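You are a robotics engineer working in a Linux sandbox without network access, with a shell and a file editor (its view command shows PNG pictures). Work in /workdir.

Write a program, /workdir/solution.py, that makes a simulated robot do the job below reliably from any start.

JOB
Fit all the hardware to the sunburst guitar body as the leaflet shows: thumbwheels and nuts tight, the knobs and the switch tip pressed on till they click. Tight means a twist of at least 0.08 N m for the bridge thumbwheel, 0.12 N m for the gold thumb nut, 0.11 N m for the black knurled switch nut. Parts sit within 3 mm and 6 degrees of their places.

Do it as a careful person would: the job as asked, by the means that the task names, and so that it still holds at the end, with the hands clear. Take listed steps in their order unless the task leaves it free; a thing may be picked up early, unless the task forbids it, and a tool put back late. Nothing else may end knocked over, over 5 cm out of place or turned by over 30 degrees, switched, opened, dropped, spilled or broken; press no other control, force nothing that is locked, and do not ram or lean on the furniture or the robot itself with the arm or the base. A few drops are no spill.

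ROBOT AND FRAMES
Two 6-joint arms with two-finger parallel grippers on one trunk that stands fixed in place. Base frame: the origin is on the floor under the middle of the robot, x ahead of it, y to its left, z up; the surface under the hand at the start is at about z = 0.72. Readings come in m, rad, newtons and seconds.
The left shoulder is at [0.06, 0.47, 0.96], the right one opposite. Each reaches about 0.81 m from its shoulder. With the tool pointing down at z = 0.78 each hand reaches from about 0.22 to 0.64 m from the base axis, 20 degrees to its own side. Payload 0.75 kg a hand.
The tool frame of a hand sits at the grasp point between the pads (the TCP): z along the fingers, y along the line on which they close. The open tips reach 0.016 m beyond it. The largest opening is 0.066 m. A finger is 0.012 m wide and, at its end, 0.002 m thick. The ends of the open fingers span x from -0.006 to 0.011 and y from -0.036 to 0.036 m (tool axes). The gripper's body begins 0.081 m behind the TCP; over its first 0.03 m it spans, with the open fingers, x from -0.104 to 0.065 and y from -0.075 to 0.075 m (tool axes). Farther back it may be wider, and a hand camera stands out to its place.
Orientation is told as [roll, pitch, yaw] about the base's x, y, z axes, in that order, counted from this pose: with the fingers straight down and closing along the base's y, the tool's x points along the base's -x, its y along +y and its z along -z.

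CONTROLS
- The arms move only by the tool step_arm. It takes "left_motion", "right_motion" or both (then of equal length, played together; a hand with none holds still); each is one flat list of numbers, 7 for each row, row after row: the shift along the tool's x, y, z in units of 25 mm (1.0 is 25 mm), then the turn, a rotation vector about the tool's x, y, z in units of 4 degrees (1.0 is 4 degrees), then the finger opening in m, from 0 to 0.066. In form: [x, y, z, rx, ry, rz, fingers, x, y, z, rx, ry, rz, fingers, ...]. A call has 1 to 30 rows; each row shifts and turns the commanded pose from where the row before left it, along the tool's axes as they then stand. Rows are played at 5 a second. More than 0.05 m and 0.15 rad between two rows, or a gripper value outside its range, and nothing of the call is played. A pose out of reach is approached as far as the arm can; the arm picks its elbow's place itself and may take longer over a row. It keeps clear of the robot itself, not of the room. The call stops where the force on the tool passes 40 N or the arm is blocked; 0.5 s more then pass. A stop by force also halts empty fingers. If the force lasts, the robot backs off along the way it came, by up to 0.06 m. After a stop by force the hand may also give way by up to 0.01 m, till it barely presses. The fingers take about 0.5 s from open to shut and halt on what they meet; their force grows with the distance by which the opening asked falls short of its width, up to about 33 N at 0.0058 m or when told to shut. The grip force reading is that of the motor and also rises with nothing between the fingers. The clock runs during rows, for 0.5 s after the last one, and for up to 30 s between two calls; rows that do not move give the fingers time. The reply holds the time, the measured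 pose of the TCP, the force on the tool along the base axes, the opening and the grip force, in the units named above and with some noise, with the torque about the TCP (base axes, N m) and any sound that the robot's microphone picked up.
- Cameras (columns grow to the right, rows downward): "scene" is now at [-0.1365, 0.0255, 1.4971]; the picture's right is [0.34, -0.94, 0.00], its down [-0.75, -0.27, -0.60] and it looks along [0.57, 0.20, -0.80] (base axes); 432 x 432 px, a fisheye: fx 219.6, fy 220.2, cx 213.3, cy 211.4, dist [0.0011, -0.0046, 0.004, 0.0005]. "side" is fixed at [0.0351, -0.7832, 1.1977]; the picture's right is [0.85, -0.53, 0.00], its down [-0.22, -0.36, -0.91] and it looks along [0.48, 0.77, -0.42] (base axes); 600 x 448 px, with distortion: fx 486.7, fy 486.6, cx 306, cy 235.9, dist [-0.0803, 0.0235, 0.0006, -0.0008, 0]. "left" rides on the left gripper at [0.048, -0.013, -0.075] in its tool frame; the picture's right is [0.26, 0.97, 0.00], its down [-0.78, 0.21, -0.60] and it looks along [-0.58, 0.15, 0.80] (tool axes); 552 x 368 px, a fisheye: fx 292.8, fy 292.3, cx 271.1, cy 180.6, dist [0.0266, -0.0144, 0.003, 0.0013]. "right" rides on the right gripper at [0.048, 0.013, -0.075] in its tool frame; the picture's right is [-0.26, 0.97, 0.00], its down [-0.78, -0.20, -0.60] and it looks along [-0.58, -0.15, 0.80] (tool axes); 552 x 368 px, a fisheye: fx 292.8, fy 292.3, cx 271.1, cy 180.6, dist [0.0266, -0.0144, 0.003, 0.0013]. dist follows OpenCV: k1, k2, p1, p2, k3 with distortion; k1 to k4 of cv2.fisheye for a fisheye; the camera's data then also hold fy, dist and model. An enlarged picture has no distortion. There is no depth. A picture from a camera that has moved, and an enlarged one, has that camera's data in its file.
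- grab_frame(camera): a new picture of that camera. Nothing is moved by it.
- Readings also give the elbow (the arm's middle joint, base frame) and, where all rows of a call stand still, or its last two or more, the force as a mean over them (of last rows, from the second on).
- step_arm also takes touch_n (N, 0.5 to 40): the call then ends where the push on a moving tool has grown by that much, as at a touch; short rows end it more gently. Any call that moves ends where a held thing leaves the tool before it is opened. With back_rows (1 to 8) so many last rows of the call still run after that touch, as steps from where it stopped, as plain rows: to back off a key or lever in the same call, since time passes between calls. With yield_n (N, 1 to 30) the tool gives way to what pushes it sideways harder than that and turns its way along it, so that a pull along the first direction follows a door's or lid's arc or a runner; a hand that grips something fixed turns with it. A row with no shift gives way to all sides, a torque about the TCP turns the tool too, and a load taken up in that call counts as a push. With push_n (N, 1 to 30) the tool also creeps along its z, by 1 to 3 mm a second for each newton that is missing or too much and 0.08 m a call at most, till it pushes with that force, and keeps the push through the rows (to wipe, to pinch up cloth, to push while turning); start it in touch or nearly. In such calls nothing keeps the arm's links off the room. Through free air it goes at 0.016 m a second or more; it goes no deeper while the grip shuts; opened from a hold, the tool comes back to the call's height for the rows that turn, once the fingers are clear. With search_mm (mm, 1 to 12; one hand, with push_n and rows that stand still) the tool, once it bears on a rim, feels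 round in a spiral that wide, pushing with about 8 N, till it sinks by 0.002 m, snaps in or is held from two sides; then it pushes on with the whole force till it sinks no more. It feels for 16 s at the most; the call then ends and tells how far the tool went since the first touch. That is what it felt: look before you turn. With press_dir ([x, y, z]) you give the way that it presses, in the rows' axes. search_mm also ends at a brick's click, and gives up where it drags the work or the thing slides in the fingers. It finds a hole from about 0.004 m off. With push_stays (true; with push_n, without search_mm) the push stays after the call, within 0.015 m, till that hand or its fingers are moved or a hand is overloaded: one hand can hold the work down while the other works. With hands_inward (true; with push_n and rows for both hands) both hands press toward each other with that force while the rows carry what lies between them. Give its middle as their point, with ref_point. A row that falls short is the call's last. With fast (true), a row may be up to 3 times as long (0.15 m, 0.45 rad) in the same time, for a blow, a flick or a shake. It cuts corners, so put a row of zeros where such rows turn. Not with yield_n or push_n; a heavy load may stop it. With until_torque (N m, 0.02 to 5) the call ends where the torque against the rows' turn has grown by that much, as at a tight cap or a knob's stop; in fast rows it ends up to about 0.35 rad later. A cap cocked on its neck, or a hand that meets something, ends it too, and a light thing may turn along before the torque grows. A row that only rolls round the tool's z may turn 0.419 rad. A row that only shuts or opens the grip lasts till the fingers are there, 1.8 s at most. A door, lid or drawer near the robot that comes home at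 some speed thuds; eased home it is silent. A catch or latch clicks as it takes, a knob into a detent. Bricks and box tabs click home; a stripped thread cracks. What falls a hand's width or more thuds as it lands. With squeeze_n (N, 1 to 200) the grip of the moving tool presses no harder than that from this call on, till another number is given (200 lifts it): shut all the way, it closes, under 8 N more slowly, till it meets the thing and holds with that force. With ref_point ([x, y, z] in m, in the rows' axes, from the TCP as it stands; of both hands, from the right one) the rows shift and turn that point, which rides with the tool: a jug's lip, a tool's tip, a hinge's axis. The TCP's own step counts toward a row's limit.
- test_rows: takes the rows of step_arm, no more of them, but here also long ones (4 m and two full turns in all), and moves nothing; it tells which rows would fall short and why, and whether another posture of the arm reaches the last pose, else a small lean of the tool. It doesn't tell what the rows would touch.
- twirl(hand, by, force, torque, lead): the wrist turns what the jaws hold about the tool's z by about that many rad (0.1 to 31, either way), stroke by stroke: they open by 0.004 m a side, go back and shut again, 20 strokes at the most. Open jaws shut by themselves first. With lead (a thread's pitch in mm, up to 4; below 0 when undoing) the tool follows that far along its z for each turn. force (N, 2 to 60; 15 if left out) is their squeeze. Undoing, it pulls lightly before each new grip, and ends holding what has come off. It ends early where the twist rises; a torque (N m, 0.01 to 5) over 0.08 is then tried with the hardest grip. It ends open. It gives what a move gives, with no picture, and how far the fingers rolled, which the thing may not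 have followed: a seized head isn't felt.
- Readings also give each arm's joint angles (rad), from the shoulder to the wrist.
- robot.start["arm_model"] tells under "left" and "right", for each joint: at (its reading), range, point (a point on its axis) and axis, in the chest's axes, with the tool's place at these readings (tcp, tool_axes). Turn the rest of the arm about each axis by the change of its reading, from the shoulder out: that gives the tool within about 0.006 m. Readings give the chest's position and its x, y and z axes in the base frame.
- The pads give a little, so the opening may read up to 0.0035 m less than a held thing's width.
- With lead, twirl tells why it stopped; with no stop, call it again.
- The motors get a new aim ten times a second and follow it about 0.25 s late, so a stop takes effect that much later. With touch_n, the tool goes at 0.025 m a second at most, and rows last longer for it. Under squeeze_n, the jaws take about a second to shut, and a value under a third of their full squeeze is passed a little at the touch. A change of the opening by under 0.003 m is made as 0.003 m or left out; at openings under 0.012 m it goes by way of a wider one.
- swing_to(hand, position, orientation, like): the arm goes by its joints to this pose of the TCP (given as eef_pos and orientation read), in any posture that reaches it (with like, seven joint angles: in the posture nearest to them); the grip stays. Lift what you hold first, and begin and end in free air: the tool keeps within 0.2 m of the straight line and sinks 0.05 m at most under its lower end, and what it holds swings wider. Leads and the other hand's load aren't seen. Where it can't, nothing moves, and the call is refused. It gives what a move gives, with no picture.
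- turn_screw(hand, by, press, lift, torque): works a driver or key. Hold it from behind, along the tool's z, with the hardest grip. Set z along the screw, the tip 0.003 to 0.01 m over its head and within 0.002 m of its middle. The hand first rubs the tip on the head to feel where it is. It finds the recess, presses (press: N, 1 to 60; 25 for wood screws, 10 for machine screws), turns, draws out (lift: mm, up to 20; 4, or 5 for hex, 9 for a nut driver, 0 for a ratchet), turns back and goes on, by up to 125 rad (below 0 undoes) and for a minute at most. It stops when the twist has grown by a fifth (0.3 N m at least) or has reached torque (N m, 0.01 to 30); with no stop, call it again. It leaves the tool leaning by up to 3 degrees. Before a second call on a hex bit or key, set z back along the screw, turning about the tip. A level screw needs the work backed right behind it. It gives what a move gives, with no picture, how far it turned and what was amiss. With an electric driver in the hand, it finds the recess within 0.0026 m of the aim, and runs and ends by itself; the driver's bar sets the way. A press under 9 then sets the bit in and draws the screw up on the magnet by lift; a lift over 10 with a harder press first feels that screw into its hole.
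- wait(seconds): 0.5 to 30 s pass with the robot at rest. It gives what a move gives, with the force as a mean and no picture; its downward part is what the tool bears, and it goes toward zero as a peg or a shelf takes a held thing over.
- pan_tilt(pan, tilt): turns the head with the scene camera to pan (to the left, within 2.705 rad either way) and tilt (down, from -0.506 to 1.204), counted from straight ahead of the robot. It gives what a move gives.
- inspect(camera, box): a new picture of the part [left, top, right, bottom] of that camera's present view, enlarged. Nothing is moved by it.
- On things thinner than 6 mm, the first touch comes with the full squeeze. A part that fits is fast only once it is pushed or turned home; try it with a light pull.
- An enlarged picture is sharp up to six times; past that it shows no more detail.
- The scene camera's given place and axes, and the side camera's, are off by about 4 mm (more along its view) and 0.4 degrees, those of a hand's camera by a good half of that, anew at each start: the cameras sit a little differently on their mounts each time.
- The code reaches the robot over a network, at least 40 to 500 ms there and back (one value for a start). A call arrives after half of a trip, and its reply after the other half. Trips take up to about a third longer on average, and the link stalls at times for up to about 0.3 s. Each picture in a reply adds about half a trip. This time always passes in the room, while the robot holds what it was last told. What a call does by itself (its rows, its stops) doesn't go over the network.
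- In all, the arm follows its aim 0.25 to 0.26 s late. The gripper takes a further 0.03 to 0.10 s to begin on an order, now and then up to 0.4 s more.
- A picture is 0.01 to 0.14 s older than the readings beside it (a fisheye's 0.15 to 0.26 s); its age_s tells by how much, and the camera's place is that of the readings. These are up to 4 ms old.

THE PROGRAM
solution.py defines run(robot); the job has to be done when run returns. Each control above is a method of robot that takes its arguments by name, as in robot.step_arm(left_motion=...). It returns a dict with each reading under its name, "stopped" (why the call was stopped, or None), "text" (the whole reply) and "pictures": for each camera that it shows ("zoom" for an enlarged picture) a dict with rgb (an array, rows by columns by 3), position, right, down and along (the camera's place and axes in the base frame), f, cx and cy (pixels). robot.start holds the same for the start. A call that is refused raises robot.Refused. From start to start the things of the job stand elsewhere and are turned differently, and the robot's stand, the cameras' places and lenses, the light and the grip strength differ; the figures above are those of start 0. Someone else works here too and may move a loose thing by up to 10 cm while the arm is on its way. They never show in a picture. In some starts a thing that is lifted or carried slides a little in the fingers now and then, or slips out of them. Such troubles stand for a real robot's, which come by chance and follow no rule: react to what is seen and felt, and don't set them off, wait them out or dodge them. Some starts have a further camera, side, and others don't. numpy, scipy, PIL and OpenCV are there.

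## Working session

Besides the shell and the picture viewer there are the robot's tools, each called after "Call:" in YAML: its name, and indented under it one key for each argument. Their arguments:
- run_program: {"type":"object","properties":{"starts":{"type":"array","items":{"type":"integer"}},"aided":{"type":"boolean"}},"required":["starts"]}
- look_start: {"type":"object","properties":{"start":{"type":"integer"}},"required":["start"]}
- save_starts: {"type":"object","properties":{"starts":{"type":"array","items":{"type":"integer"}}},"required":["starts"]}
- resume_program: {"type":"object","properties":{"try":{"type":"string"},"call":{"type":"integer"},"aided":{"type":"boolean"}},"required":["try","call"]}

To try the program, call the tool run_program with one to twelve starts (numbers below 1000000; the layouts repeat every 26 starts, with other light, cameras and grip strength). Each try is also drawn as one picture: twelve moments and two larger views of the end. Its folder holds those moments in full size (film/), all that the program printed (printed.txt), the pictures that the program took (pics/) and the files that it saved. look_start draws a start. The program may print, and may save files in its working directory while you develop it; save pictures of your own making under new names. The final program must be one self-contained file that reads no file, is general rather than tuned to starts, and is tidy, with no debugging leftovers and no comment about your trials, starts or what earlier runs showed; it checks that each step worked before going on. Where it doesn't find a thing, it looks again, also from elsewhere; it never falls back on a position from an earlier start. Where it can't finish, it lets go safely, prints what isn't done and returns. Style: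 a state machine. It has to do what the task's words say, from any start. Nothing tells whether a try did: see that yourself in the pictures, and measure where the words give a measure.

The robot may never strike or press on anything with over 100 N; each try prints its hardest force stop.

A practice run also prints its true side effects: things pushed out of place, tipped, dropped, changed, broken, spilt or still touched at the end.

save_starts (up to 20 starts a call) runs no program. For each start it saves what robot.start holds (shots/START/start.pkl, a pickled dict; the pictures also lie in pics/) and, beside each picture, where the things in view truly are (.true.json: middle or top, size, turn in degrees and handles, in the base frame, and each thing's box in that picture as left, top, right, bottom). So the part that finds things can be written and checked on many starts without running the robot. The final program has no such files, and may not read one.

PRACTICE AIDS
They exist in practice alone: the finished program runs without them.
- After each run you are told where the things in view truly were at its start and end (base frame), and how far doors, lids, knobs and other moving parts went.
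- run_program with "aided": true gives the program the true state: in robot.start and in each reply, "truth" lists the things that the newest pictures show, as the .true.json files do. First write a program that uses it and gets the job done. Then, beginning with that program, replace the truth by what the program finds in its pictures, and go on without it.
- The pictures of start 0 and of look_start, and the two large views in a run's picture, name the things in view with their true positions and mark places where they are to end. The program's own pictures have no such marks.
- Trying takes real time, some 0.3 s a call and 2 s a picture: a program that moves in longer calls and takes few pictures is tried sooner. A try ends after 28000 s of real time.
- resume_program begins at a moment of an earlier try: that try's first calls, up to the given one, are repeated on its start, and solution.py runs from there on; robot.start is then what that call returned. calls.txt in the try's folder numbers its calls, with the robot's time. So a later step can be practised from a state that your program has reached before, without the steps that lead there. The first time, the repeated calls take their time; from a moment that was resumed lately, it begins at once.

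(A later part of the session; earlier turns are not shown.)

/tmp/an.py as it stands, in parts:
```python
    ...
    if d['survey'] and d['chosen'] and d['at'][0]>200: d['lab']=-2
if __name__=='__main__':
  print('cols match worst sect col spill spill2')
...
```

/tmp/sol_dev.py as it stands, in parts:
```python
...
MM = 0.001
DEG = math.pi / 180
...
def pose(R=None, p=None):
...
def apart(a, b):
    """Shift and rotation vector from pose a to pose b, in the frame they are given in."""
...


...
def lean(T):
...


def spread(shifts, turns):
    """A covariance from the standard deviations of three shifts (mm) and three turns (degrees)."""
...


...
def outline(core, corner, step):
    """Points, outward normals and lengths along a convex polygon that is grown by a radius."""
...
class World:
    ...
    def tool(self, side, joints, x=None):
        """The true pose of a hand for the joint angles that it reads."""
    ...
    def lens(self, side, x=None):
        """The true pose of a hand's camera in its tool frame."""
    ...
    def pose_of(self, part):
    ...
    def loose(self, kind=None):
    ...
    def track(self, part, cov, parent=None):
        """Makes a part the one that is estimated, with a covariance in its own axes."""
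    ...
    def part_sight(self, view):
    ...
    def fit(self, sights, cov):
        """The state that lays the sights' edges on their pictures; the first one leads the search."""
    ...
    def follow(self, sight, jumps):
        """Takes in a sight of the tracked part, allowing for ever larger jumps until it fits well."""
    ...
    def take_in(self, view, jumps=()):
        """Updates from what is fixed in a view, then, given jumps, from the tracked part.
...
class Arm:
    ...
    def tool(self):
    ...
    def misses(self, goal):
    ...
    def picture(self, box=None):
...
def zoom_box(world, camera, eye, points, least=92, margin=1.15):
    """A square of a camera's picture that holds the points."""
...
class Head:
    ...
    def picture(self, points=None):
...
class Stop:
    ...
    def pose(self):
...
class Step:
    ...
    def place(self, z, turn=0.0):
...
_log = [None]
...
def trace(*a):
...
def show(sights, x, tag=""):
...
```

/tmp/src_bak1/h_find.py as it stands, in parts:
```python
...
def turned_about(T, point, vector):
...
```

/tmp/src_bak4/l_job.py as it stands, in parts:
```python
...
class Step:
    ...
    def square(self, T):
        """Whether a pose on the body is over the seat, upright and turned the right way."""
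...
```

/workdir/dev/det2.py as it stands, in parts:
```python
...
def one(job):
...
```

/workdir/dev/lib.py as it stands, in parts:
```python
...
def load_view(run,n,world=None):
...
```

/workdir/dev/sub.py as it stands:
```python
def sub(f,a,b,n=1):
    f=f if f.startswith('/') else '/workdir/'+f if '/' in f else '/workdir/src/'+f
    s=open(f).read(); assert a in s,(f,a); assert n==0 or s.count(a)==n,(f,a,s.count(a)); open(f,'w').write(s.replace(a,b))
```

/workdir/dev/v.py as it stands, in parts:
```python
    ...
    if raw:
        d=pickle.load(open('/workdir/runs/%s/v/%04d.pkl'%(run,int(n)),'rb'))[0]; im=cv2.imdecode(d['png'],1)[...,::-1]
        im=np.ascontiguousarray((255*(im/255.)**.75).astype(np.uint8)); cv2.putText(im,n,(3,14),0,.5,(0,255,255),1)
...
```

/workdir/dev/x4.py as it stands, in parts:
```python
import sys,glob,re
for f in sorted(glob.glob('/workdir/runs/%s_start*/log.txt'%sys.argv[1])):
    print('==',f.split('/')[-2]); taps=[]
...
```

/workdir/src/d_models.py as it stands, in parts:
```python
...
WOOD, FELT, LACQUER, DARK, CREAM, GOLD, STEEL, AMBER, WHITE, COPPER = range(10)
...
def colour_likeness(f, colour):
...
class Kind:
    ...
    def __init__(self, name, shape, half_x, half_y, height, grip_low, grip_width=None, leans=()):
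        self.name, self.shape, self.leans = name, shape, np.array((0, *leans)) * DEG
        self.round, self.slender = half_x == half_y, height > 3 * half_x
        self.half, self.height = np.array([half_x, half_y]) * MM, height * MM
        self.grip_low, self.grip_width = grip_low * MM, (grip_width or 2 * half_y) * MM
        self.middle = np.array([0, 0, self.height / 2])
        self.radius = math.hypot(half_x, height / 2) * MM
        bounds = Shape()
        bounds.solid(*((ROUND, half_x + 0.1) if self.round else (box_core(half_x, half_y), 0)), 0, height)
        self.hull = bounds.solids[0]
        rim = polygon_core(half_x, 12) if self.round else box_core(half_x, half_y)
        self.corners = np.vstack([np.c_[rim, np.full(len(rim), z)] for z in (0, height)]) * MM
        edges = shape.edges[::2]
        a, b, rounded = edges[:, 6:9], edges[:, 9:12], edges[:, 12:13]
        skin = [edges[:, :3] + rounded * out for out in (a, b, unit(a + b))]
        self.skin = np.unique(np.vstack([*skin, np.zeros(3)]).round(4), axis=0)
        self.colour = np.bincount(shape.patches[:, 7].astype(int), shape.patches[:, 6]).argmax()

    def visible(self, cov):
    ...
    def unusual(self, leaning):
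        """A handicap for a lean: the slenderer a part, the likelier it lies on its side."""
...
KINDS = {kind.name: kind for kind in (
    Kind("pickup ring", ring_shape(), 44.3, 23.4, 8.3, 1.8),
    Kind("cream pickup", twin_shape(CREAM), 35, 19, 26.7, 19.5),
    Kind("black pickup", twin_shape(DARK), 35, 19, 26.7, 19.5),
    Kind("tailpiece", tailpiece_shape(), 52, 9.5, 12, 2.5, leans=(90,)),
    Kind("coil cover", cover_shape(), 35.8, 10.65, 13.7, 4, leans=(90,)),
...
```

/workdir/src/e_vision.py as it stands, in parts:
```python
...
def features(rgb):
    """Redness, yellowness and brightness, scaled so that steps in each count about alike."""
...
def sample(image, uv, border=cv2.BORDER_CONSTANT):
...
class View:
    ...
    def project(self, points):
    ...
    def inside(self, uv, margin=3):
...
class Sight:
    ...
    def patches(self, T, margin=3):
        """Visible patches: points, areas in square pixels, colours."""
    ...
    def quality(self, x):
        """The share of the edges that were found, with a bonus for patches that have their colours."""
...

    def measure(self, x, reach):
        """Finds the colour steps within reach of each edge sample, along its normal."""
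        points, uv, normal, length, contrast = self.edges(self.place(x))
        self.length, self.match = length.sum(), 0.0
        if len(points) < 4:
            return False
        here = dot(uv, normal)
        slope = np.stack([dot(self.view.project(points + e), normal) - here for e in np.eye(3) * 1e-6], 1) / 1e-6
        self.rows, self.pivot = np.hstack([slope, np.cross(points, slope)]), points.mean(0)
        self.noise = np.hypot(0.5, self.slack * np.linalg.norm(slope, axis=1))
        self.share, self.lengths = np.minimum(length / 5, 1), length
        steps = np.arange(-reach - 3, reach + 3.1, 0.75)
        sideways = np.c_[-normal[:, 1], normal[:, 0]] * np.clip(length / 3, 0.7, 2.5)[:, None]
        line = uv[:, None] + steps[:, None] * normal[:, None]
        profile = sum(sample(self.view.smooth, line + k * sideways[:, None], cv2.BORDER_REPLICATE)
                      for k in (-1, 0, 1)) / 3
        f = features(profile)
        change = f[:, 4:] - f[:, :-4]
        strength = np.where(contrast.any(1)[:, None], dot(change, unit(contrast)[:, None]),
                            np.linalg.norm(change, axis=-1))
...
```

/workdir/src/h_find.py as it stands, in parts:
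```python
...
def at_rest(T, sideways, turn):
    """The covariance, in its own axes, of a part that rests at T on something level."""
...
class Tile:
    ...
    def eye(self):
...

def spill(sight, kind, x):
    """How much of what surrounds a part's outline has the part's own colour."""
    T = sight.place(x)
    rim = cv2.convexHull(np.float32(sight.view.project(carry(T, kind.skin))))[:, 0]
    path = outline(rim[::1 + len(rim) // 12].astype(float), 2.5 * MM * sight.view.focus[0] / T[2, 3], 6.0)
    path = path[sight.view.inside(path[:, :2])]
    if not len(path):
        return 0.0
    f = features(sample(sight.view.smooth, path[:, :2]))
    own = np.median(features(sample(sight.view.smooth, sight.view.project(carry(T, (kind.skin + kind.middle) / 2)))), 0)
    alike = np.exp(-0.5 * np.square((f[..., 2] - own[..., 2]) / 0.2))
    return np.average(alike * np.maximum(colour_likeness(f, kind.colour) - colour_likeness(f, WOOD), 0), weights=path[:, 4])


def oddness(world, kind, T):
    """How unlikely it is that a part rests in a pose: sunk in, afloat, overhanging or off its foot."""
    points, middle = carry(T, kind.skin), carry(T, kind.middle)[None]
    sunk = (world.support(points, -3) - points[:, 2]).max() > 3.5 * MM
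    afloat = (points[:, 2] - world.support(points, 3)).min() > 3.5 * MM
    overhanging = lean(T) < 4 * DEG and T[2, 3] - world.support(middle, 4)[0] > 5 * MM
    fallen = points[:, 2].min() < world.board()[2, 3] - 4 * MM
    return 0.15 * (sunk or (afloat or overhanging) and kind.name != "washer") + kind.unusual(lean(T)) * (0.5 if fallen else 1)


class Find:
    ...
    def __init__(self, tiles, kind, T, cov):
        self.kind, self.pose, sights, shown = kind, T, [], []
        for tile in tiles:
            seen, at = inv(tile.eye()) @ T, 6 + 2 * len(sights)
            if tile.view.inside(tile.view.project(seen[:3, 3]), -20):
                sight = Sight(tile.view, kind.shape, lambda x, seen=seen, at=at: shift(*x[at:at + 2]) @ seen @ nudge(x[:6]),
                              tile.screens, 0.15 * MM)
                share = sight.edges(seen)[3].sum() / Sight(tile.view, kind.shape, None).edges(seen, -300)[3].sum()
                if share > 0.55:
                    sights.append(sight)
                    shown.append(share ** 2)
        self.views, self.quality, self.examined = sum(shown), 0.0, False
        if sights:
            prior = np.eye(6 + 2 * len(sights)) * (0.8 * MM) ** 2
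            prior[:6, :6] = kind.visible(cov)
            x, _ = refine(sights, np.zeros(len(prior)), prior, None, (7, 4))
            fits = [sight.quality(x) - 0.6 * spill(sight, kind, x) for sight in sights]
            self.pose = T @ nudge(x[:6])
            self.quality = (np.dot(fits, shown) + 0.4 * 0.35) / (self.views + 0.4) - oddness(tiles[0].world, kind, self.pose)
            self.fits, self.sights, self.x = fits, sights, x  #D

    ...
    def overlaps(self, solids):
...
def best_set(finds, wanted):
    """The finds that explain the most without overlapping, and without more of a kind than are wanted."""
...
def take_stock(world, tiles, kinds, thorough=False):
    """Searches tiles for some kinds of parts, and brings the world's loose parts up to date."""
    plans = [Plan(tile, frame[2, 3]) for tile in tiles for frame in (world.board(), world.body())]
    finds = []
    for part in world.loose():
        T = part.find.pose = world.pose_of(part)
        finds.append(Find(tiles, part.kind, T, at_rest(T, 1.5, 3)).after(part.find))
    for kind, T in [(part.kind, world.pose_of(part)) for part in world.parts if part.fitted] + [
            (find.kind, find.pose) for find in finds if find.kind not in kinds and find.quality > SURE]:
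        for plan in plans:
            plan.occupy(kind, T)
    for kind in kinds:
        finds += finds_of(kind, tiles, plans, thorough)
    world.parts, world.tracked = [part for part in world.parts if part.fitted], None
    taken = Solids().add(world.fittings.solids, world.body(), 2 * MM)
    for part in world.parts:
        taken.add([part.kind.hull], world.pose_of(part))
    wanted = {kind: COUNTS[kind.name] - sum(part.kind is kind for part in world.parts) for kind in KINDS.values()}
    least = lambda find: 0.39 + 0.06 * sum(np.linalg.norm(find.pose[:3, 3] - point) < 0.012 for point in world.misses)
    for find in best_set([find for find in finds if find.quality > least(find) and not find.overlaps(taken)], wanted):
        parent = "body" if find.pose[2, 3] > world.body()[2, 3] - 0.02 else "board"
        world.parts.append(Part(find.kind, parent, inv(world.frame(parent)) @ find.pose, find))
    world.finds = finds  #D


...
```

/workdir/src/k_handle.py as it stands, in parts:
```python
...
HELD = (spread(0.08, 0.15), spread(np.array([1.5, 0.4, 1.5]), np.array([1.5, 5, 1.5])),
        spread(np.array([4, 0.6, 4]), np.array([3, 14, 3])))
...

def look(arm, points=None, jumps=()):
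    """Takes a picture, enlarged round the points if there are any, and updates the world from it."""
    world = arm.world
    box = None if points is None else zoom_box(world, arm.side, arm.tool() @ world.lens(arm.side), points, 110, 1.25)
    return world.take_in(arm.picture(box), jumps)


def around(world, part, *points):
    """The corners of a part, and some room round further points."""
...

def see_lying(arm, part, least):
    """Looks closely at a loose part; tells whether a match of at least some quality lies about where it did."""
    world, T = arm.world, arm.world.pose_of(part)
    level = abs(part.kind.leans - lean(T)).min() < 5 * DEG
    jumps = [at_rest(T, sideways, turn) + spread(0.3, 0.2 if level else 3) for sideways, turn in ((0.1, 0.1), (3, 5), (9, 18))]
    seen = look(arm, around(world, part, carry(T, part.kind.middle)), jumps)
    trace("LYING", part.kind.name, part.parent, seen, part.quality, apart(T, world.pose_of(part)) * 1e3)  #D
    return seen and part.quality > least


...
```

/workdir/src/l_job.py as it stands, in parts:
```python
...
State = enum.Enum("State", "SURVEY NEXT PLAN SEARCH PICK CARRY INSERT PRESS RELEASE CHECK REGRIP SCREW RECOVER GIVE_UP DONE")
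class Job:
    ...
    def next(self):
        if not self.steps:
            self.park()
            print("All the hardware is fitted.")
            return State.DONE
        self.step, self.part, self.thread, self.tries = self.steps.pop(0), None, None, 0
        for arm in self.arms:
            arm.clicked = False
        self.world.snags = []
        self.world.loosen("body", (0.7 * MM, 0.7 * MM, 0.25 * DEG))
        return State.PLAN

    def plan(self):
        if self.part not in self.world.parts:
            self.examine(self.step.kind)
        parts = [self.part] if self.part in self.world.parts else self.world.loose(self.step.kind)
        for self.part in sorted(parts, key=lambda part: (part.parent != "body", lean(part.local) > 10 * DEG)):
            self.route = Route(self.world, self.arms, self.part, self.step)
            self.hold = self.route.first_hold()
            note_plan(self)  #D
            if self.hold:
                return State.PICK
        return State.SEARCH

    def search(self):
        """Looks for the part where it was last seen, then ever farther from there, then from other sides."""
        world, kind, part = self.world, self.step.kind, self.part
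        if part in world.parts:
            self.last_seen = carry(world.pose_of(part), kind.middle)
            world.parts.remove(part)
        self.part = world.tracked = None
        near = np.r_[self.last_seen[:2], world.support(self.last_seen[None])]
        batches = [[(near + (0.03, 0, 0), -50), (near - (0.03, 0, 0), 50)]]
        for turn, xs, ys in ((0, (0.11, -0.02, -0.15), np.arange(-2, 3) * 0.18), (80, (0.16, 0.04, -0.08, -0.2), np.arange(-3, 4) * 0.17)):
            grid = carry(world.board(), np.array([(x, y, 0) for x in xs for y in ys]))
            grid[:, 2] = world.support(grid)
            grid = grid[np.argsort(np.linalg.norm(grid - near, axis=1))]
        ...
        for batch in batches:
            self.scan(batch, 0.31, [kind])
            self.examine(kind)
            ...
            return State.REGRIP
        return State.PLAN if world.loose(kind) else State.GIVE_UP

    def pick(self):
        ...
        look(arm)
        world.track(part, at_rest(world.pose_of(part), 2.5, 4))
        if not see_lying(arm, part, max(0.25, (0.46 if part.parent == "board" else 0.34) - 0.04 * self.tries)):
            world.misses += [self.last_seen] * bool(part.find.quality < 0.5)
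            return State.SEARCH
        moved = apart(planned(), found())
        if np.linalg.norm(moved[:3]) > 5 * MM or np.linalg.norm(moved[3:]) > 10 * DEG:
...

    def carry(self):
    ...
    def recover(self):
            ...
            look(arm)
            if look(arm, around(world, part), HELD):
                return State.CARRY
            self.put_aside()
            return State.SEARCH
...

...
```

```bash
cd /workdir && cat src/g_arm.py; sed -n 40,90p src/y_debug.py; cat dev/hooks.py
```

```text
# ---------------------------------------------------------------- arms

SIDES = ("left", "right")
DOWN = np.diag([-1.0, 1.0, -1.0])
OPEN = 0.066
JOINT_STIFFNESS = np.array([43, 265, 227, 10.4, 37, 10.4])


def tool_reading(reply, side):
    roll, pitch, yaw = reply[side + "_orientation"]
    return pose(rot_z(yaw) @ rot_y(pitch) @ rot((roll, 0, 0)) @ DOWN, reply[side + "_eef_pos"])


def hand_pose(point, bearing, tilt=0.0):
    """The tool at a point, its camera looking along a bearing, its fingers leaning that way by tilt."""
    return pose(rot_z(bearing) @ rot_y(-tilt) @ DOWN, point)


class Arm:
    """One arm. Each joint trails its command by a bias, which is learnt, and by up to its friction band."""

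    def __init__(self, robot, world, side):
        self.robot, self.world, self.side, self.chain = robot, world, side, world.chain[side]
        self.joints = self.command = self.chain.inverse(tool_reading(robot.start, side))
        self.bias, self.bias_doubt, self.adrift, self.pushes = np.zeros(6), 9.0, False, False
        self.opening, self.load, self.clicked = OPEN, None, False
        self.note(robot.start)

    def note(self, reply):
        joints = self.chain.inverse(tool_reading(reply, self.side))
        self.world.moved(self.side, joints - self.joints)
        self.bias_doubt += 6 * min(0.5, abs(joints - self.joints).max())
        self.joints = self.world.joints[self.side] = joints
        self.gap, self.leans = reply[self.side + "_finger_gap"], abs(reply[self.side + "_contact_force"][2]) > 8
        self.listen(reply)
        self.force = np.array(reply[self.side + "_contact_force"])  #D
        self.moment = np.array(reply[self.side + "_moment"])  #D

    def listen(self, reply):
        """A push fit snaps as it goes home, and pops as it comes off."""
        for line in reply["text"].splitlines():
            if line.startswith("heard"):
                self.clicked = "pop" not in line and (self.clicked or "snap" in line or "click" in line)

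    def tool(self):
        return self.world.tool(self.side, self.joints)

    def joints_for(self, T):
        return self.chain.inverse(T) - self.world.offsets(self.side)

    def bearing(self, point):
        return math.atan2(point[1] - self.chain.shoulder[1], point[0] - self.chain.shoulder[0])

    def pushing(self, T, force):
        """The joint angles to aim at so that fingertips that are held fast at a pose push straight down."""
        joints, height = self.joints_for(T), lambda q: carry(self.chain.forward(q), np.array([3, 0, 14]) * MM)[2]
        levers = np.array([height(joints + step) - height(joints) for step in np.eye(6) * 1e-4]) / 1e-4
        return joints - force * levers / JOINT_STIFFNESS

    def row(self, a, b):
        """The shift and the turn, in the units of a row, from one command to the next."""
        step = inv(self.chain.forward(a)) @ self.chain.forward(b)
        return np.r_[step[:3, 3] / 0.025, rotvec(step) / (4 * DEG)]

    def commands(self, path, longest):
        """Commands that lead the joints through a path, each joint pressed to the edge of its friction band."""
        commands, joints = [self.command], self.joints
        lag = self.command - self.bias - joints
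        for goal in path:
            reach, change = math.hypot(*self.chain.wrist(self.chain.forward(goal))[:2]), goal - joints
            band = np.array([2.2, 30 * reach, 6.4, 2.8, 3.7, 2.6]) * 1e-3
            lag, joints = np.clip(lag + band * change * abs(change) / 0.6e-3 ** 2, -band, band), goal
            ahead = goal + self.bias + lag
            length = np.linalg.norm(self.row(commands[-1], ahead).reshape(2, 3), axis=1).max()
            commands += list(np.linspace(commands[-1], ahead, 2 + int(length / longest))[1:])
        return commands[1:]

    def send(self, commands, **options):
        """Runs one call through some commands; gives the reason why it was stopped, if it was."""
        rows = [round(float(value), 5) for a, b in zip([self.command] + commands, commands)
                for value in (*self.row(a, b), self.opening)]
        try:
            reply = self.robot.step_arm(**{self.side + "_motion": rows}, **options)
        except self.robot.Refused as refusal:
            raise Mishap(str(refusal)) from refusal
        self.note(reply)
        self.reply = reply  #D
        self.command = self.joints if reply["stopped"] else commands[-1]
        self.bias_doubt += 2 * bool(reply["stopped"])
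        return reply["stopped"]

    def press(self, force):
        """Pushes straight down, giving way sideways, until the next move. That leaves the command adrift."""
        down, self.pushes = [float(value) for value in -self.chain.forward(self.joints)[2, :3]], force > 1
        stopped = self.send([self.command] * (25 if self.pushes else 15), push_n=force, yield_n=1, press_dir=down)
        note_play(self, self.reply, [], True, {"push": force})  #D
        self.command, self.adrift = self.joints + (0 if stopped else self.bias), True
        if stopped and not self.clicked:
            raise Mishap(stopped)

    def play(self, path, opening=None, rest=0, touching=False, **options):
        """Runs a path of joint angles; tells whether it was ended by the torque that the options name.

        Unless the hand ends touching something, what it misses the path's end by tells the bias or the command.
        """
        if self.pushes:
            self.press(1)
        self.opening = self.opening if opening is None else min(opening, OPEN)
        commands = self.commands(path, 5.7 if options.get("fast") else 1.95)
        commands += [commands[-1] if commands else self.command] * rest
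        for first in range(0, len(commands), 30):
            stopped = self.send(commands[first:first + 30], **options)
            note_play(self, self.reply, path, touching, options)  #D
            if stopped and "until_torque" in options and "torque" in stopped:
                return True
            if stopped:
                raise Mishap(stopped)
        if self.adrift and not touching:
            self.command, self.adrift = self.command + self.joints - path[-1], False
        elif not touching and not self.leans:
            gain = (self.bias_doubt + 0.1) / (self.bias_doubt + 1.1)
            self.bias, self.bias_doubt = self.bias + gain * (path[-1] - self.joints), gain
        if self.load and not self.holds():
            raise Mishap("the part has left the fingers")
        return False

    def holds(self):
        return self.load and self.gap > self.load - 4.5 * MM

    def close_on(self, width, least=None):
        """Shuts the fingers, and checks that they hold something of about that width."""
        self.play([], 0.0, rest=2, touching=True)
        if not (least or width) - 4.5 * MM < self.gap < width + 2.5 * MM:
            raise Mishap("the fingers closed on %.0f mm, not on %.0f mm" % (self.gap / MM, width / MM))
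        self.load, self.bias_doubt = least or width, self.bias_doubt + 0.5

    def let_go(self, opening):
        self.load = None
        self.play([], opening, rest=1, touching=True)

    @staticmethod
    def shares(a, b, pace):
        """How far along a move each row gets; the last rows are shorter."""
        d = apart(a, b)
        count = max(np.linalg.norm(d[:3]) / pace, np.linalg.norm(d[3:]) / min(0.11, 4 * pace), 1)
        steps = np.ones(math.ceil(count))
        if count > 1.5:
            steps = np.r_[0.5, steps[1:], 0.5, 0.2]
        return np.cumsum(steps) / steps.sum()

    def line(self, goal, pace=0.03, start=None):
        """Joint angles along a straight move of the true tool."""
        start = self.tool() if start is None else start
        return [self.joints_for(between(start, goal, share)) for share in self.shares(start, goal, pace)]

    def sweep(self, goal, start=None):
        """Joint angles along a move by the joints that neither sinks nor swings out far ahead."""
        start = self.tool() if start is None else start
        a, b = self.chain.inverse(start), self.chain.inverse(goal)
        fine = [self.chain.forward(a + (b - a) * share) for share in np.linspace(0, 1, 9)]
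        steps = np.array([apart(p, q) for p, q in zip(fine, fine[1:])])
        count = 8 * max(np.linalg.norm(steps[:, :3], axis=1).max() / 0.034, np.linalg.norm(steps[:, 3:], axis=1).max() / 0.115)
        path = []
        for share in self.shares(shift(), shift(count * 0.03), 0.03):
            T = self.chain.forward(a + (b - a) * share)
            T[2, 3] = max(T[2, 3], start[2, 3] + share * (goal[2, 3] - start[2, 3]))
            T[0, 3] = np.clip(T[0, 3], min(start[0, 3], goal[0, 3]), max(start[0, 3], goal[0, 3], 0.5))
            path.append(self.joints_for(T))
        return path

    def go(self, goal, pace=0.03, **options):
        return self.play(self.line(goal, pace), **options)

    def settle(self, goal, slack, pace=0.008):
        """Goes to a pose until the readings lie within a slack of it, or the fingertips rest on something close to it."""
        for attempt in range(10):
            before = self.tool()
            if self.misses(goal) < slack * (1 + 0.15 * attempt) or attempt and self.leans:
                break
            self.go(goal, pace, rest=1)
            stuck = attempt and np.linalg.norm(apart(before, self.tool())[:3]) < 1.2 * MM
            if (stuck or self.leans) and self.misses(goal) > 5 * MM:
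                raise Mishap("the hand is held up")

    def misses(self, goal):
        return np.linalg.norm(apart(goal, self.tool())[:5] * (1, 1, 1.4, 0.03, 0.03))

    def picture(self, box=None):
        reply = self.robot.grab_frame(camera=self.side) if box is None else self.robot.inspect(camera=self.side, box=box)
        self.listen(reply)
        view = self.world.view(next(iter(reply["pictures"].values())), self.side, self.gap)
        keep_picture(view, self.world)  #D
        return view
    names = {id(world.body_shape): "body", id(world.board_shape): "board", id(world.fittings): "fit", id(world.hardware): "hw"}
    trace("  update", getattr(s.view, "number", 0), "doubt", doubt, " ".join("%s %.2f/%d" % (names.get(id(t.shape), "part"), t.match, t.length) for t in sights), "by", c @ moved * 1e3, rotvec(inv(a) @ b) / DEG)
def experiment():
    return int(os.getcwd().rsplit("start", 1)[1])
def note_play(arm, reply, path, touching, options):
    n = len(path)
    if time.time() - _t0 > CAP: raise TimeUp()
    trace(arm.side[0].upper(), "t", reply["clock"], "rows", n, "touch" if touching else "miss", apart(arm.world.tool(arm.side, path[-1]), arm.tool()) * 1e3 if n else "", "F", arm.force, "Mz %.2f" % arm.moment[2], "gap", arm.gap * 1e3, "grip", reply[arm.side + "_grip_force"], (reply["stopped"] or "")[:150], options or "", extra(reply))
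import traceback
GROUPS = {"A": ("thumbwheel", "bridge"), "B": ("tailpiece", "thumb nut"), "C": ("black pickup", "copper coil", "cream pickup", "pickup ring", "coil cover"),
          "D": ("amber knob", "black knob", "jack"), "E": ("washer", "switch nut", "switch tip")}
def dev_steps(steps):
    want = DEV.get(experiment())
    if want is None: return steps
    if isinstance(want, str): return [s for s in steps if any(s.kind.name in GROUPS[g] for g in want)]
    return [steps[i] for i in want]
def dev_go_on(job):
    job.tries = 0
    if job.part and job.part.parent in SIDES: job.world.parts.remove(job.part)
    return job.step is not None
_t0 = time.time()
def note_state(job, state):
    trace("STATE", state.name, job.step.kind.name if job.step else "", "tries", job.tries, "real", time.time() - _t0, "cpu", time.process_time(), "pic", _count[0])
def note_mishap(job, state, mishap):
    trace("MISHAP", state.name, mishap)
    if not isinstance(mishap, Mishap): traceback.print_exc(); trace(traceback.format_exc())
def note_status(world, part):
    T = inv(world.body()) @ world.pose_of(part); at = min((s.at for s in STEPS if s.kind is part.kind), key=lambda a: np.linalg.norm(a - T[:2, 3]))
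    trace("STATUS xyz", (T[:3, 3] - (*at, 0)) * 1e3, "axis", T[:2, 2] / DEG, "yaw", wrap(heading(T), math.pi) / DEG, "q", part.quality)
def note_stock(world):
    trace("STOCK", len(world.parts), "; ".join("%s %s %s %d q%.2f" % (p.kind.name, p.parent[:3], np.round(p.local[:3, 3] * 1e3).astype(int), lean(p.local) / DEG, p.find.quality) for p in world.loose() if p.find.quality < 0.62 or lean(p.local) > 0.1 or p.parent == "body"))
def note_plan(job):
    h = job.hold
    if not h: return trace("PLAN none", job.part.local[:3, 3] * 1e3)
    trace("PLAN", job.part.kind.name, h.arm.side, "from", job.part.parent, job.part.local[:3, 3] * 1e3, "lean", lean(job.part.local) / DEG, "cost", h.cost, getattr(job.route, "cost", 0), "tilt", math.acos(-h.grasp.tool[2, 2]) / DEG, "exact", h.grasp.exact, "skew", h.skew / DEG, "gap", h.gap * 1e3, "arc", 0 if h.bearings is None else (h.bearings[0] - h.bearings[1]) / DEG)
def note_check(job, seen):
    T = job.part.local
    trace("CHECK", job.step.kind.name, "seen", seen, "q", job.part.quality, "xyz", (T[:3, 3] - (*job.step.at, 0)) * 1e3, "axis", T[:2, 2] / DEG, "yaw", wrap(heading(T), math.pi) / DEG, "fastened", job.fastened())
DEV = {}
CAP = 1e9
class TimeUp(BaseException): pass
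def run(robot):
    try: Job(robot).run()
    except TimeUp: print("time up")
def note_picture(arm, part):
    if SHOTS: arm.picture(zoom_box(arm.world, arm.side, arm.tool() @ arm.world.lens(arm.side), around(arm.world, part), 110, 1.25))
SHOTS = False
_carry = Job.carry
def _dev_carry(self):
    arm, name, n = self.arm, self.part.kind.name, experiment()
    if name in FLAT.get(n, []):
        FLAT[n].remove(name); see_held(arm, self.part); trace("DEV put aside"); self.put_aside(); return State.PLAN
    todo = DROP.get(n, {})
    if name in todo:
        share = todo.pop(name); world = self.world; here = arm.tool()
        goal = here.copy(); goal[:2, 3] += share * (world.body()[:2, 3] - (0.06, 0) - here[:2, 3]); goal[2, 3] = world.body()[2, 3] + 0.06
        up = here.copy(); up[2, 3] = goal[2, 3]
        arm.play(arm.line(up) + arm.line(goal, start=up)); load = arm.load
        arm.let_go(arm.gap + 6 * MM); arm.play([], 0.0, rest=2, touching=True); arm.load = load
        trace("DEV dropped at", (inv(world.board()) @ world.pose_of(self.part))[:3, 3] * 1e3); raise Mishap("dev drop")
    return _carry(self)
Job.carry = _dev_carry
```

```bash
cd /workdir && sleep 20; python3 - <<'EOF'
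exec(open('/workdir/dev/sub.py').read())
sub('k_handle.py','''def look(arm, points=None, jumps=()):
    """Takes a picture, enlarged round the points if there are any, and updates the world from it."""
    world = arm.world
    box = None if points is None else zoom_box(world, arm.side, arm.tool() @ world.lens(arm.side), points, 110, 1.25)
    return world.take_in(arm.picture(box), jumps)
''','''def close_up(arm, points):
    return arm.picture(zoom_box(arm.world, arm.side, arm.tool() @ arm.world.lens(arm.side), points, 110, 1.25))


def look(arm, points=None, jumps=()):
    """Takes a picture, enlarged round the points if there are any, and updates the world from it."""
    return arm.world.take_in(arm.picture() if points is None else close_up(arm, points), jumps)
''')
sub('k_handle.py','''def see_lying(arm, part, least):
    """Looks closely at a loose part; tells whether a match of at least some quality lies about where it did."""
    world, T = arm.world, arm.world.pose_of(part)
    level = abs(part.kind.leans - lean(T)).min() < 5 * DEG
    jumps = [at_rest(T, sideways, turn) + spread(0.3, 0.2 if level else 3) for sideways, turn in ((0.1, 0.1), (3, 5), (9, 18))]
    seen = look(arm, around(world, part, carry(T, part.kind.middle)), jumps)
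    trace("LYING", part.kind.name, part.parent, seen, part.quality, apart(T, world.pose_of(part)) * 1e3)  #D
    return seen and part.quality > least
''','''def see_lying(world, view, part):
    """Fits a loose part to a close-up, about where it lay and either way round; gives the quality of the fit."""
    kind, fits = part.kind, []
    world.take_in(view)
    x, cov, over = world.x, world.cov, part.local @ turned_about(np.eye(4), kind.middle, np.array([math.pi, 0, 0]))
    for handicap, local in ((0, part.local), (0.1, over)):
        off_level = abs(kind.leans - lean(local)).min()
        if not fits or fits[0][0] < 0.75 and off_level < 10 * DEG:
            world.x, world.cov, part.local = x, cov.copy(), local
            world.track(part, at_rest(local, 2.5, 4))
            jumps = [at_rest(local, sideways, turn) + spread(0.3, 0.2 if off_level < 5 * DEG else 3)
                     for sideways, turn in ((0.1, 0.1), (3, 5), (9, 18))]
            seen = world.follow(world.part_sight(view), jumps)
            trace("LYING", kind.name, part.parent, handicap, seen, part.quality, apart(local, part.local) * 1e3)  #D
            fits.append((seen * part.quality - handicap, world.x, world.cov, part.local))
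    quality, world.x, world.cov, part.local = max(fits, key=lambda fit: fit[0])
    show([world.part_sight(view)], world.x, kind.name)  #D
    return quality
''')
sub('l_job.py','''        world.track(part, at_rest(world.pose_of(part), 2.5, 4))
        if not see_lying(arm, part, max(0.25, (0.46 if part.parent == "board" else 0.34) - 0.04 * self.tries)):
            world.misses += [self.last_seen] * bool(part.find.quality < 0.5)
            return State.SEARCH
''','''        view = close_up(arm, around(world, part, carry(world.pose_of(part), part.kind.middle)))
        if see_lying(world, view, part) < max(0.25, (0.46 if part.parent == "board" else 0.34) - 0.04 * self.tries):
            world.misses.append((part.kind, carry(planned(), part.kind.middle)))
            return State.SEARCH
''')
sub('l_job.py','''            if self.hold:
                return State.PICK
        return State.SEARCH
''','''            if self.hold:
                return State.PICK
            self.world.misses.append((self.part.kind, carry(self.world.pose_of(self.part), self.part.kind.middle)))
        return State.SEARCH
''')
sub('l_job.py','''        return State.PLAN if world.loose(kind) else State.GIVE_UP
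''','''        if world.loose(kind):
            return State.PLAN
        shunned, world.misses = world.misses, []
        return State.SEARCH if shunned else State.GIVE_UP
''')
sub('l_job.py','''        self.world.snags = []
''','''        self.world.snags, self.world.misses = [], []
''')
sub('l_job.py','''            if look(arm, around(world, part), HELD):
                return State.CARRY
''','''            if look(arm, around(world, part), HELD) and len(world.snags) % 3 < 2:
                return State.CARRY
''')
sub('h_find.py','''    least = lambda find: 0.39 + 0.06 * sum(np.linalg.norm(find.pose[:3, 3] - point) < 0.012 for point in world.misses)
    for find in best_set([find for find in finds if find.quality > least(find) and not find.overlaps(taken)], wanted):
''','''    for find in best_set([find for find in finds if find.quality > 0.39 and not find.overlaps(taken)], wanted):
''')
sub('h_find.py','''    """How unlikely it is that a part rests in a pose: sunk in, afloat, overhanging or off its foot."""''','''    """How unlikely it is that a part rests in a pose: sunk in, afloat, overhanging, off its foot or missed there before."""''')
sub('h_find.py','''    return 0.15 * (sunk or (afloat or overhanging) and kind.name != "washer") + kind.unusual(lean(T)) * (0.5 if fallen else 1)
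''','''    missed = sum(sought is kind and np.linalg.norm(middle - point) < 1.3 * kind.radius for sought, point in world.misses)
    return (0.15 * (sunk or (afloat or overhanging) and kind.name != "washer") + 0.06 * missed
            + kind.unusual(lean(T)) * (0.5 if fallen else 1))
''')
EOF
cat > /tmp/t11.py <<'EOF'
exec(open('/tmp/tl.py').read())
from multiprocessing import Pool
import re,io
def job(a):
    run,n,old=a; v,w=load_view(run,n); w.wide[v.camera]=load_view(run,n-1)[0]; part=w.tracked; w.tracked=None; b=io.StringIO(); _log[0]=b
    l0=part.local.copy(); q=see_lying(w,v,part); L=[l.split() for l in b.getvalue().split('\n') if l.startswith('LYING')]
    qs=[(float(l[l.index('True' if 'True' in l else 'False')+1])*('True' in l)) for l in L]
    return run,n,part.kind.name,round(lean(l0)/DEG),old,qs,l0[:3,2]@part.local[:3,2]<0
J=[]
for run in sorted(r for r in os.listdir('/workdir/runs') if r[:3] in ('028','031','026')):
    n=0
    for l in open('/workdir/runs/%s/log.txt'%run):
        if l.startswith('picture'): n=int(l.split()[1])
        if l.startswith('LYING'):
            a=l.split(); i=a.index('True' if 'True' in a else 'False'); k=' '.join(a[1:i-1])
            if os.path.exists('/workdir/runs/%s/v/%04d.pkl'%(run,n)) and k not in('pickup ring','cream pickup','black pickup','washer'): J.append((run,n,float(a[i+1])*(a[i]=='True')))
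R=Pool(2).map(job,J,4); pickle.dump(R,open('/tmp/t11.pkl','wb'))
for k in KINDS:
    for lying in (0,1):
        r=[x for x in R if x[2]==k and (60<x[3]<120)==lying]
        if r: print(k.ljust(12),'lying' if lying else 'up   ',len(r),'old',np.percentile([x[4] for x in r],[0,10,50]),'new',np.percentile([x[5][0] for x in r],[0,10,50]),'flip-first',np.sort([x[5][1]-x[5][0] for x in r if len(x[5])>1])[::-1][:6])
print([x[:4]+(x[5],) for x in R if x[6]])
EOF
for i in $(seq 90); do [ -f /tmp/det2.pkl ] && break; sleep 3; done; tail -4 /tmp/det2.out; python3 /tmp/an.py
```

```text
real	4m8.341s
user	8m7.155s
sys	0m1.187sTraceback (most recent call last):
  File "/tmp/an.py", line 3, in <module>
    D=[d for d in pickle.load(open('/tmp/det2.pkl','rb')) if d['rows']]
                              ~~~~^^^^^^^^^^^^^^^^^^^^^^
FileNotFoundError: [Errno 2] No such file or directory: '/tmp/det2.pkl'
```

```bash
cd /workdir && grep -v "^031" /tmp/det2.out | tail -32 | cut -c1-170
```

```text
"""
Traceback (most recent call last):
  File "/workdir/dev/det2.py", line 40, in one
    d['chosen']=any(p.find is f for p in w.parts)
                ~~~^^^^^^^^^^^^^^^^^^^^^^^^^^^^^^
  File "/workdir/dev/det2.py", line 40, in <genexpr>
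    d['chosen']=any(p.find is f for p in w.parts)
                    ^^^^^^
AttributeError: 'Part' object has no attribute 'find'. Did you mean: 'kind'?
"""

The above exception was the direct cause of the following exception:

Traceback (most recent call last):
  File "/workdir/dev/det2.py", line 51, in <module>
    pickle.dump(sum(Pool(2).map(one,jobs,1),[]),open('/tmp/det2.pkl','wb'))
                    ~~~~~~~~~~~^^^^^^^^^^^^
AttributeError: 'Part' object has no attribute 'find'

real	4m8.341s
user	8m7.155s
sys	0m1.187s
```

```bash
cd /workdir && sed -i "s/any(p.find is f for p in w.parts)/any(p.find is f for p in w.loose())/" dev/det2.py && python3 - <<'EOF'
s=open('/workdir/dev/det2.py').read()
s=s.replace("    pickle.dump(sum(Pool(2).map(one,jobs,1),[]),open('/tmp/det2.pkl','wb'))","    one(jobs[-1]); pickle.dump(sum(Pool(2).map(safe,jobs,1),[]),open('/tmp/det2.pkl','wb'))").replace("if __name__","def safe(j):\n    try: return one(j)\n    except Exception: traceback.print_exc(); return []\nif __name__")
open('/workdir/dev/det2.py','w').write(s)
EOF
(time python3 dev/det2.py) > /tmp/det2.out 2>&1; grep -v "^031" /tmp/det2.out | tail;  python3 /tmp/an.py
```

```text
real	3m58.655s
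user	7m48.373s
sys	0m0.818s
cols match worst sect col spill spill2
amber knob    q min 0.69 min [ 0.6   0.56  0.45 -0.03] med [0.77 0.72 0.67 0.23 0.   0.  ] maxsp [0. 0.]
black knob    q min 0.50 min [ 0.31  0.22  0.2  -0.11] med [0.68 0.62 0.57 0.14 0.   0.  ] maxsp [0.04 0.03]
      bad 0.40 lean 90 [0.46 0.46 0.01 0.3  0.37 0.36] [-157. -226.   14.] v 1.0
      bad 0.39 lean 90 [0.45 0.42 0.2  0.26 0.26 0.24] [152. 229.  14.] v 0.7
black pickup  q min 0.59 min [0.53 0.5  0.43 0.07] med [0.55 0.53 0.49 0.25 0.   0.  ] maxsp [0.03 0.03]
      bad 0.32 lean 0 [0.14 0.13 0.05 0.31 0.23 0.22] [119. 224.  13.] v 1.1
      bad 0.22 lean 0 [0.1  0.09 0.03 0.25 0.27 0.27] [114. 229.  15.] v 1.9
bridge        q min 0.56 min [0.52 0.49 0.4  0.02] med [0.59 0.56 0.5  0.09 0.   0.  ] maxsp [0. 0.]
      bad 0.34 lean 0 [0.27 0.01 0.06 0.12 0.08 0.06] [ 154. -120.    9.] v 0.6
      bad 0.34 lean 0 [0.3  0.18 0.12 0.05 0.03 0.04] [ -7. 396.   7.] v 1.0
coil cover    q min 0.93 min [0.77 0.64 0.67 0.13] med [0.89 0.85 0.84 0.27 0.   0.  ] maxsp [0.02 0.02]
copper coil   q min 0.81 min [0.59 0.56 0.53 0.16] med [0.67 0.62 0.58 0.28 0.   0.01] maxsp [0.02 0.04]
      bad 0.51 lean 0 [0.27 0.03 0.06 0.28 0.   0.22] [ 48. 234.  15.] v 1.9
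      bad 0.48 lean 0 [0.27 0.12 0.03 0.25 0.   0.2 ] [120. 236.  15.] v 1.7
cream pickup  q min 0.59 min [0.47 0.43 0.37 0.02] med [0.56 0.54 0.48 0.25 0.   0.  ] maxsp [0.02 0.02]
jack          q min 0.56 min [0.46 0.44 0.32 0.11] med [0.5  0.47 0.36 0.19 0.   0.  ] maxsp [0.02 0.02]
      bad 0.37 lean 76 [0.25 0.12 0.06 0.22 0.14 0.14] [146. 230.  10.] v 1.4
      bad 0.32 lean 76 [0.28 0.26 0.11 0.11 0.11 0.11] [156. 230.  10.] v 1.8
pickup ring   q min 0.77 min [0.65 0.59 0.54 0.13] med [0.73 0.7  0.64 0.27 0.   0.  ] maxsp [0.01 0.01]
switch nut    q min 0.57 min [ 0.59  0.53  0.49 -0.05] med [0.69 0.64 0.58 0.01 0.   0.  ] maxsp [0.   0.01]
      bad 0.32 lean 0 [0.13 0.1  0.08 0.26 0.12 0.11] [-183.  287.   -6.] v 1.4
      bad 0.26 lean 0 [0.13 0.1  0.05 0.21 0.15 0.16] [-190. -357.   -6.] v 1.5
switch tip    q min 0.68 min [0.62 0.46 0.43 0.12] med [0.72 0.62 0.58 0.18 0.   0.  ] maxsp [0. 0.]
      bad 0.43 lean 89 [0.26 0.22 0.02 0.31 0.21 0.21] [ -93. -264.    5.] v 2.0
      bad 0.35 lean 90 [ 0.52  0.34  0.32 -0.18  0.    0.  ] [-123.  216.   50.] v 1.0
tailpiece     q min 0.75 min [0.54 0.48 0.41 0.24] med [0.65 0.61 0.54 0.28 0.   0.  ] maxsp [0.01 0.01]
thumb nut     q min 0.56 min [0.51 0.44 0.44 0.14] med [0.67 0.63 0.53 0.2  0.   0.  ] maxsp [0. 0.]
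thumbwheel    q min 0.58 min [0.49 0.44 0.29 0.01] med [0.7  0.67 0.58 0.12 0.   0.  ] maxsp [0.09 0.1 ]
      bad 0.36 lean 1 [0.22 0.16 0.08 0.18 0.06 0.06] [ -93. -427.    3.] v 1.6
      bad 0.36 lean 0 [0.25 0.18 0.1  0.13 0.03 0.03] [  65. -332.    3.] v 1.0
washer        q min 0.99 min [0.85 0.84 0.83 0.21] med [0.9  0.88 0.88 0.32 0.   0.  ] maxsp [0. 0.]
2 bridge 244 q 0.52 lean 5 [0.54 0.37 0.38 0.06 0.01 0.01] [ -10. -122.   52.] v 1.0
2 copper coil 38 q 0.48 lean 88 [ 0.61  0.57  0.51 -0.02  0.02  0.02] [-108.  194.   53.] v 2.0
2 thumbwheel 108 q 0.63 lean 90 [0.53 0.4  0.25 0.25 0.   0.  ] [-184. -326.    0.] v 2.0
2 thumbwheel 102 q 0.38 lean 0 [0.26 0.22 0.15 0.13 0.   0.  ] [-184. -326.   -6.] v 2.0
-2 bridge 216 q 0.65 lean 90 [0.62 0.36 0.34 0.24 0.   0.29] [ 138. -377.    7.] v 1.0
-2 bridge 216 q 0.65 lean 90 [0.63 0.32 0.35 0.23 0.   0.3 ] [ 135. -389.    7.] v 1.0
-2 bridge 216 q 0.64 lean 90 [0.61 0.15 0.3  0.23 0.   0.38] [ 137. -383.    7.] v 1.0
-2 bridge 224 q 0.50 lean 90 [0.42 0.14 0.02 0.25 0.02 0.37] [ 119. -384.    7.] v 1.0
-2 copper coil 38 q 0.64 lean 3 [0.43 0.39 0.27 0.27 0.   0.13] [-92. 259.  13.] v 2.0
-2 copper coil 38 q 0.54 lean 1 [0.37 0.29 0.19 0.22 0.   0.27] [-92. 278.  13.] v 1.8
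-2 copper coil 42 q 0.54 lean 0 [0.31 0.   0.   0.27 0.   0.26] [ 80. 225.  15.] v 2.0
-2 copper coil 52 q 0.48 lean 2 [0.31 0.05 0.03 0.2  0.   0.27] [ 42. 209.  58.] v 2.0
-2 copper coil 60 q 0.42 lean 1 [0.24 0.02 0.   0.19 0.   0.24] [ 61. 228.  13.] v 2.0
-2 thumbwheel 86 q 0.55 lean 90 [0.66 0.05 0.02 0.28 0.24 0.24] [-179.   66.    0.] v 0.7
-2 thumbwheel 112 q 0.50 lean 90 [0.63 0.12 0.04 0.19 0.05 0.05] [  67. -327.    9.] v 1.0
-2 thumbwheel 108 q 0.50 lean 0 [0.35 0.27 0.22 0.23 0.04 0.04] [ -85. -430.    3.] v 1.0
-2 thumbwheel 78 q 0.49 lean 90 [0.46 0.03 0.04 0.34 0.23 0.23] [-219.    6.    0.] v 1.0
-2 thumbwheel 86 q 0.48 lean 89 [0.57 0.05 0.   0.32 0.34 0.34] [-211.  106.    0.] v 0.7
-2 thumbwheel 78 q 0.47 lean 90 [0.56 0.06 0.02 0.23 0.26 0.26] [-225.   31.    0.] v 1.0
-2 thumbwheel 136 q 0.46 lean 91 [0.55 0.53 0.23 0.18 0.   0.  ] [ -62. -385.    9.] v 1.0
-2 thumbwheel 136 q 0.44 lean 1 [0.26 0.18 0.11 0.23 0.02 0.02] [ -93. -426.    3.] v 1.0
-2 thumbwheel 120 q 0.43 lean 90 [0.65 0.38 0.25 0.29 0.41 0.41] [ 122. -329.    9.] v 1.0
-2 thumbwheel 136 q 0.42 lean 90 [0.55 0.3  0.15 0.15 0.11 0.11] [  69. -327.    9.] v 2.0
-2 thumbwheel 102 q 0.41 lean 89 [0.59 0.41 0.17 0.24 0.15 0.15] [ -83. -280.    9.] v 0.5
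-2 thumbwheel 94 q 0.40 lean 0 [0.26 0.24 0.15 0.2  0.04 0.04] [-184. -334.   -6.] v 0.5
-2 thumbwheel 90 q 0.40 lean 89 [0.63 0.22 0.15 0.05 0.15 0.14] [-129. -108.   54.] v 2.0
-2 thumbwheel 94 q 0.39 lean 89 [0.46 0.22 0.04 0.25 0.16 0.16] [ -89. -286.    9.] v 1.5
-2 thumbwheel 98 q 0.39 lean 90 [0.57 0.35 0.16 0.2  0.22 0.22] [105. 287.   9.] v 1.0
-2 thumbwheel 120 q 0.39 lean 0 [0.27 0.19 0.11 0.19 0.08 0.08] [ 137. -326.    3.] v 1.9
-2 thumbwheel 116 q 0.39 lean 89 [0.45 0.24 0.03 0.25 0.15 0.15] [ -87. -284.    9.] v 1.9
-2 thumbwheel 86 q 0.39 lean 0 [0.25 0.23 0.06 0.26 0.13 0.13] [-140.  334.    3.] v 0.3
-2 thumbwheel 32 q 0.39 lean 0 [0.33 0.23 0.14 0.09 0.02 0.02] [ 133. -324.    3.] v 1.0
-2 thumbwheel 128 q 0.39 lean 0 [0.33 0.22 0.14 0.08 0.02 0.02] [ 133. -324.    3.] v 1.0
-2 thumbwheel 120 q 0.38 lean 90 [0.62 0.61 0.39 0.05 0.07 0.07] [ 87. -85.  54.] v 1.0
-2 thumbwheel 112 q 0.37 lean 91 [0.43 0.2  0.14 0.26 0.18 0.18] [ -90. -263.    9.] v 2.0
-2 thumbwheel 86 q 0.36 lean 0 [0.35 0.28 0.21 0.19 0.28 0.28] [ 34. 313.   3.] v 1.0
```

```bash
cd /workdir && python3 - <<'EOF'
exec(open('/workdir/dev/sub.py').read())
sub('e_vision.py','''        self.share, self.lengths = np.minimum(length / 5, 1), length
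''','''        self.share, self.lengths, self.pixels = np.minimum(length / 5, 1), length, uv
''')
sub('e_vision.py','''    def measure(self, x, reach):
''','''    def all_round(self):
        """The share of the edges that were found on the worse half of the sides of the shape."""
        if not self.match:
            return 0.0
        off = self.pixels - np.average(self.pixels, 0, self.lengths)
        across, down = np.linalg.solve(np.linalg.cholesky((off.T * self.lengths) @ off + np.eye(2)), off.T)
        sector = (np.arctan2(down, across) // (math.pi / 4)).astype(int) % 8
        return np.sort(np.bincount(sector, self.lengths * self.hits, 8) / (np.bincount(sector, self.lengths, 8) + 1e-6))[:4].mean()

    def measure(self, x, reach):
''')
s=open('/workdir/src/h_find.py').read()
a=s.index('def spill('); b=s.index('def oddness')
s=s[:a]+'''def spill(sight, kind, x):
    """How much of what surrounds a part's outline has the part's own colours."""
    view, T, total = sight.view, sight.place(x), 0.0
    rim = cv2.convexHull(np.float32(view.project(carry(T, kind.skin))))[:, 0]
    path = outline(rim[::1 + len(rim) // 12].astype(float), 2.5 * MM * view.focus[0] / T[2, 3], 6.0)
    path = path[view.inside(path[:, :2])]
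    spots, area, colours = sight.patches(T)
    for colour in set(colours) if len(path) else ():
        f, own = (features(sample(view.smooth, uv)) for uv in (path[:, :2], view.project(spots[colours == colour])))
        alike = np.exp(-0.5 * np.square((f[:, 2] - np.median(own[:, 2])) / 0.2))
        spilt = alike * np.maximum(colour_likeness(f, colour) - colour_likeness(f, WOOD), 0)
        total += np.average(spilt, weights=path[:, 4]) * area[colours == colour].sum() / area.sum()
    return total


'''+s[b:]
open('/workdir/src/h_find.py','w').write(s)
sub('h_find.py',"fits = [sight.quality(x) - 0.6 * spill(sight, kind, x) for sight in sights]","fits = [sight.quality(x) - 0.6 * spill(sight, kind, x) - max(0.0, 0.2 - sight.all_round()) for sight in sights]")
sub('d_models.py',"        self.colour = np.bincount(shape.patches[:, 7].astype(int), shape.patches[:, 6]).argmax()\n","")
EOF
grep -n "\.colour\b" src/*.py; (time python3 /tmp/t11.py) 2>&1 | cut -c1-400
```

```text
tailpiece    up    34 old [0.57 0.83 0.99] new [0.58 0.85 1.  ] flip-first []
coil cover   up    16 old [0.84 0.99 1.2 ] new [0.83 0.99 1.19] flip-first []
copper coil  up    34 old [0.   0.   0.76] new [0.   0.   0.77] flip-first []
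bridge       up    29 old [0.43 0.6  0.72] new [0.58 0.62 0.72] flip-first []
bridge       lying 1 old [0.75 0.75 0.75] new [0.76 0.76 0.76] flip-first []
black knob   up    58 old [0.   0.53 0.81] new [0.   0.54 0.83] flip-first [ 0.35  0.    0.   -0.09 -0.1  -0.31]
black knob   lying 7 old [0.28 0.3  0.64] new [0.28 0.3  0.58] flip-first [ 0.22  0.22  0.19  0.06  0.03 -0.17]
amber knob   up    57 old [0.65 0.78 0.96] new [0.64 0.83 0.96] flip-first [-0.17 -0.21 -0.23]
amber knob   lying 2 old [0.81 0.81 0.82] new [0.8  0.81 0.86] flip-first []
jack         up    24 old [0.   0.58 0.77] new [0.   0.62 0.79] flip-first [ 0.   -0.56 -0.62 -0.63 -0.63 -0.64]
thumb nut    up    49 old [0.   0.83 0.9 ] new [0.   0.85 0.91] flip-first [0.]
switch nut   up    13 old [0.58 0.63 0.74] new [0.61 0.7  0.77] flip-first []
thumbwheel   up    58 old [0.   0.58 0.8 ] new [0.   0.57 0.77] flip-first []
thumbwheel   lying 3 old [0.37 0.38 0.45] new [0.53 0.55 0.6 ] flip-first [0.17 0.15 0.12]
switch tip   up    25 old [0.75 0.78 0.9 ] new [0.76 0.8  0.9 ] flip-first []
switch tip   lying 41 old [0.   0.52 0.75] new [0.   0.52 0.75] flip-first [ 0.    0.   -0.   -0.06 -0.12 -0.12]
[('028_start21', 94, 'thumbwheel', 90, [0.62, 0.788]), ('028_start21', 101, 'thumbwheel', 90, [0.533, 0.68]), ('031_start101', 71, 'black knob', 94, [0.311, 0.527]), ('031_start101', 81, 'black knob', 95, [0.275, 0.494]), ('031_start101', 91, 'black knob', 95, [0.316, 0.509]), ('031_start101', 98, 'black knob', 0, [0.543, 0.889]), ('031_start99', 106, 'thumbwheel', 90, [0.602, 0.719])]

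real	0m58.570s
user	1m50.647s
sys	0m2.893s
```

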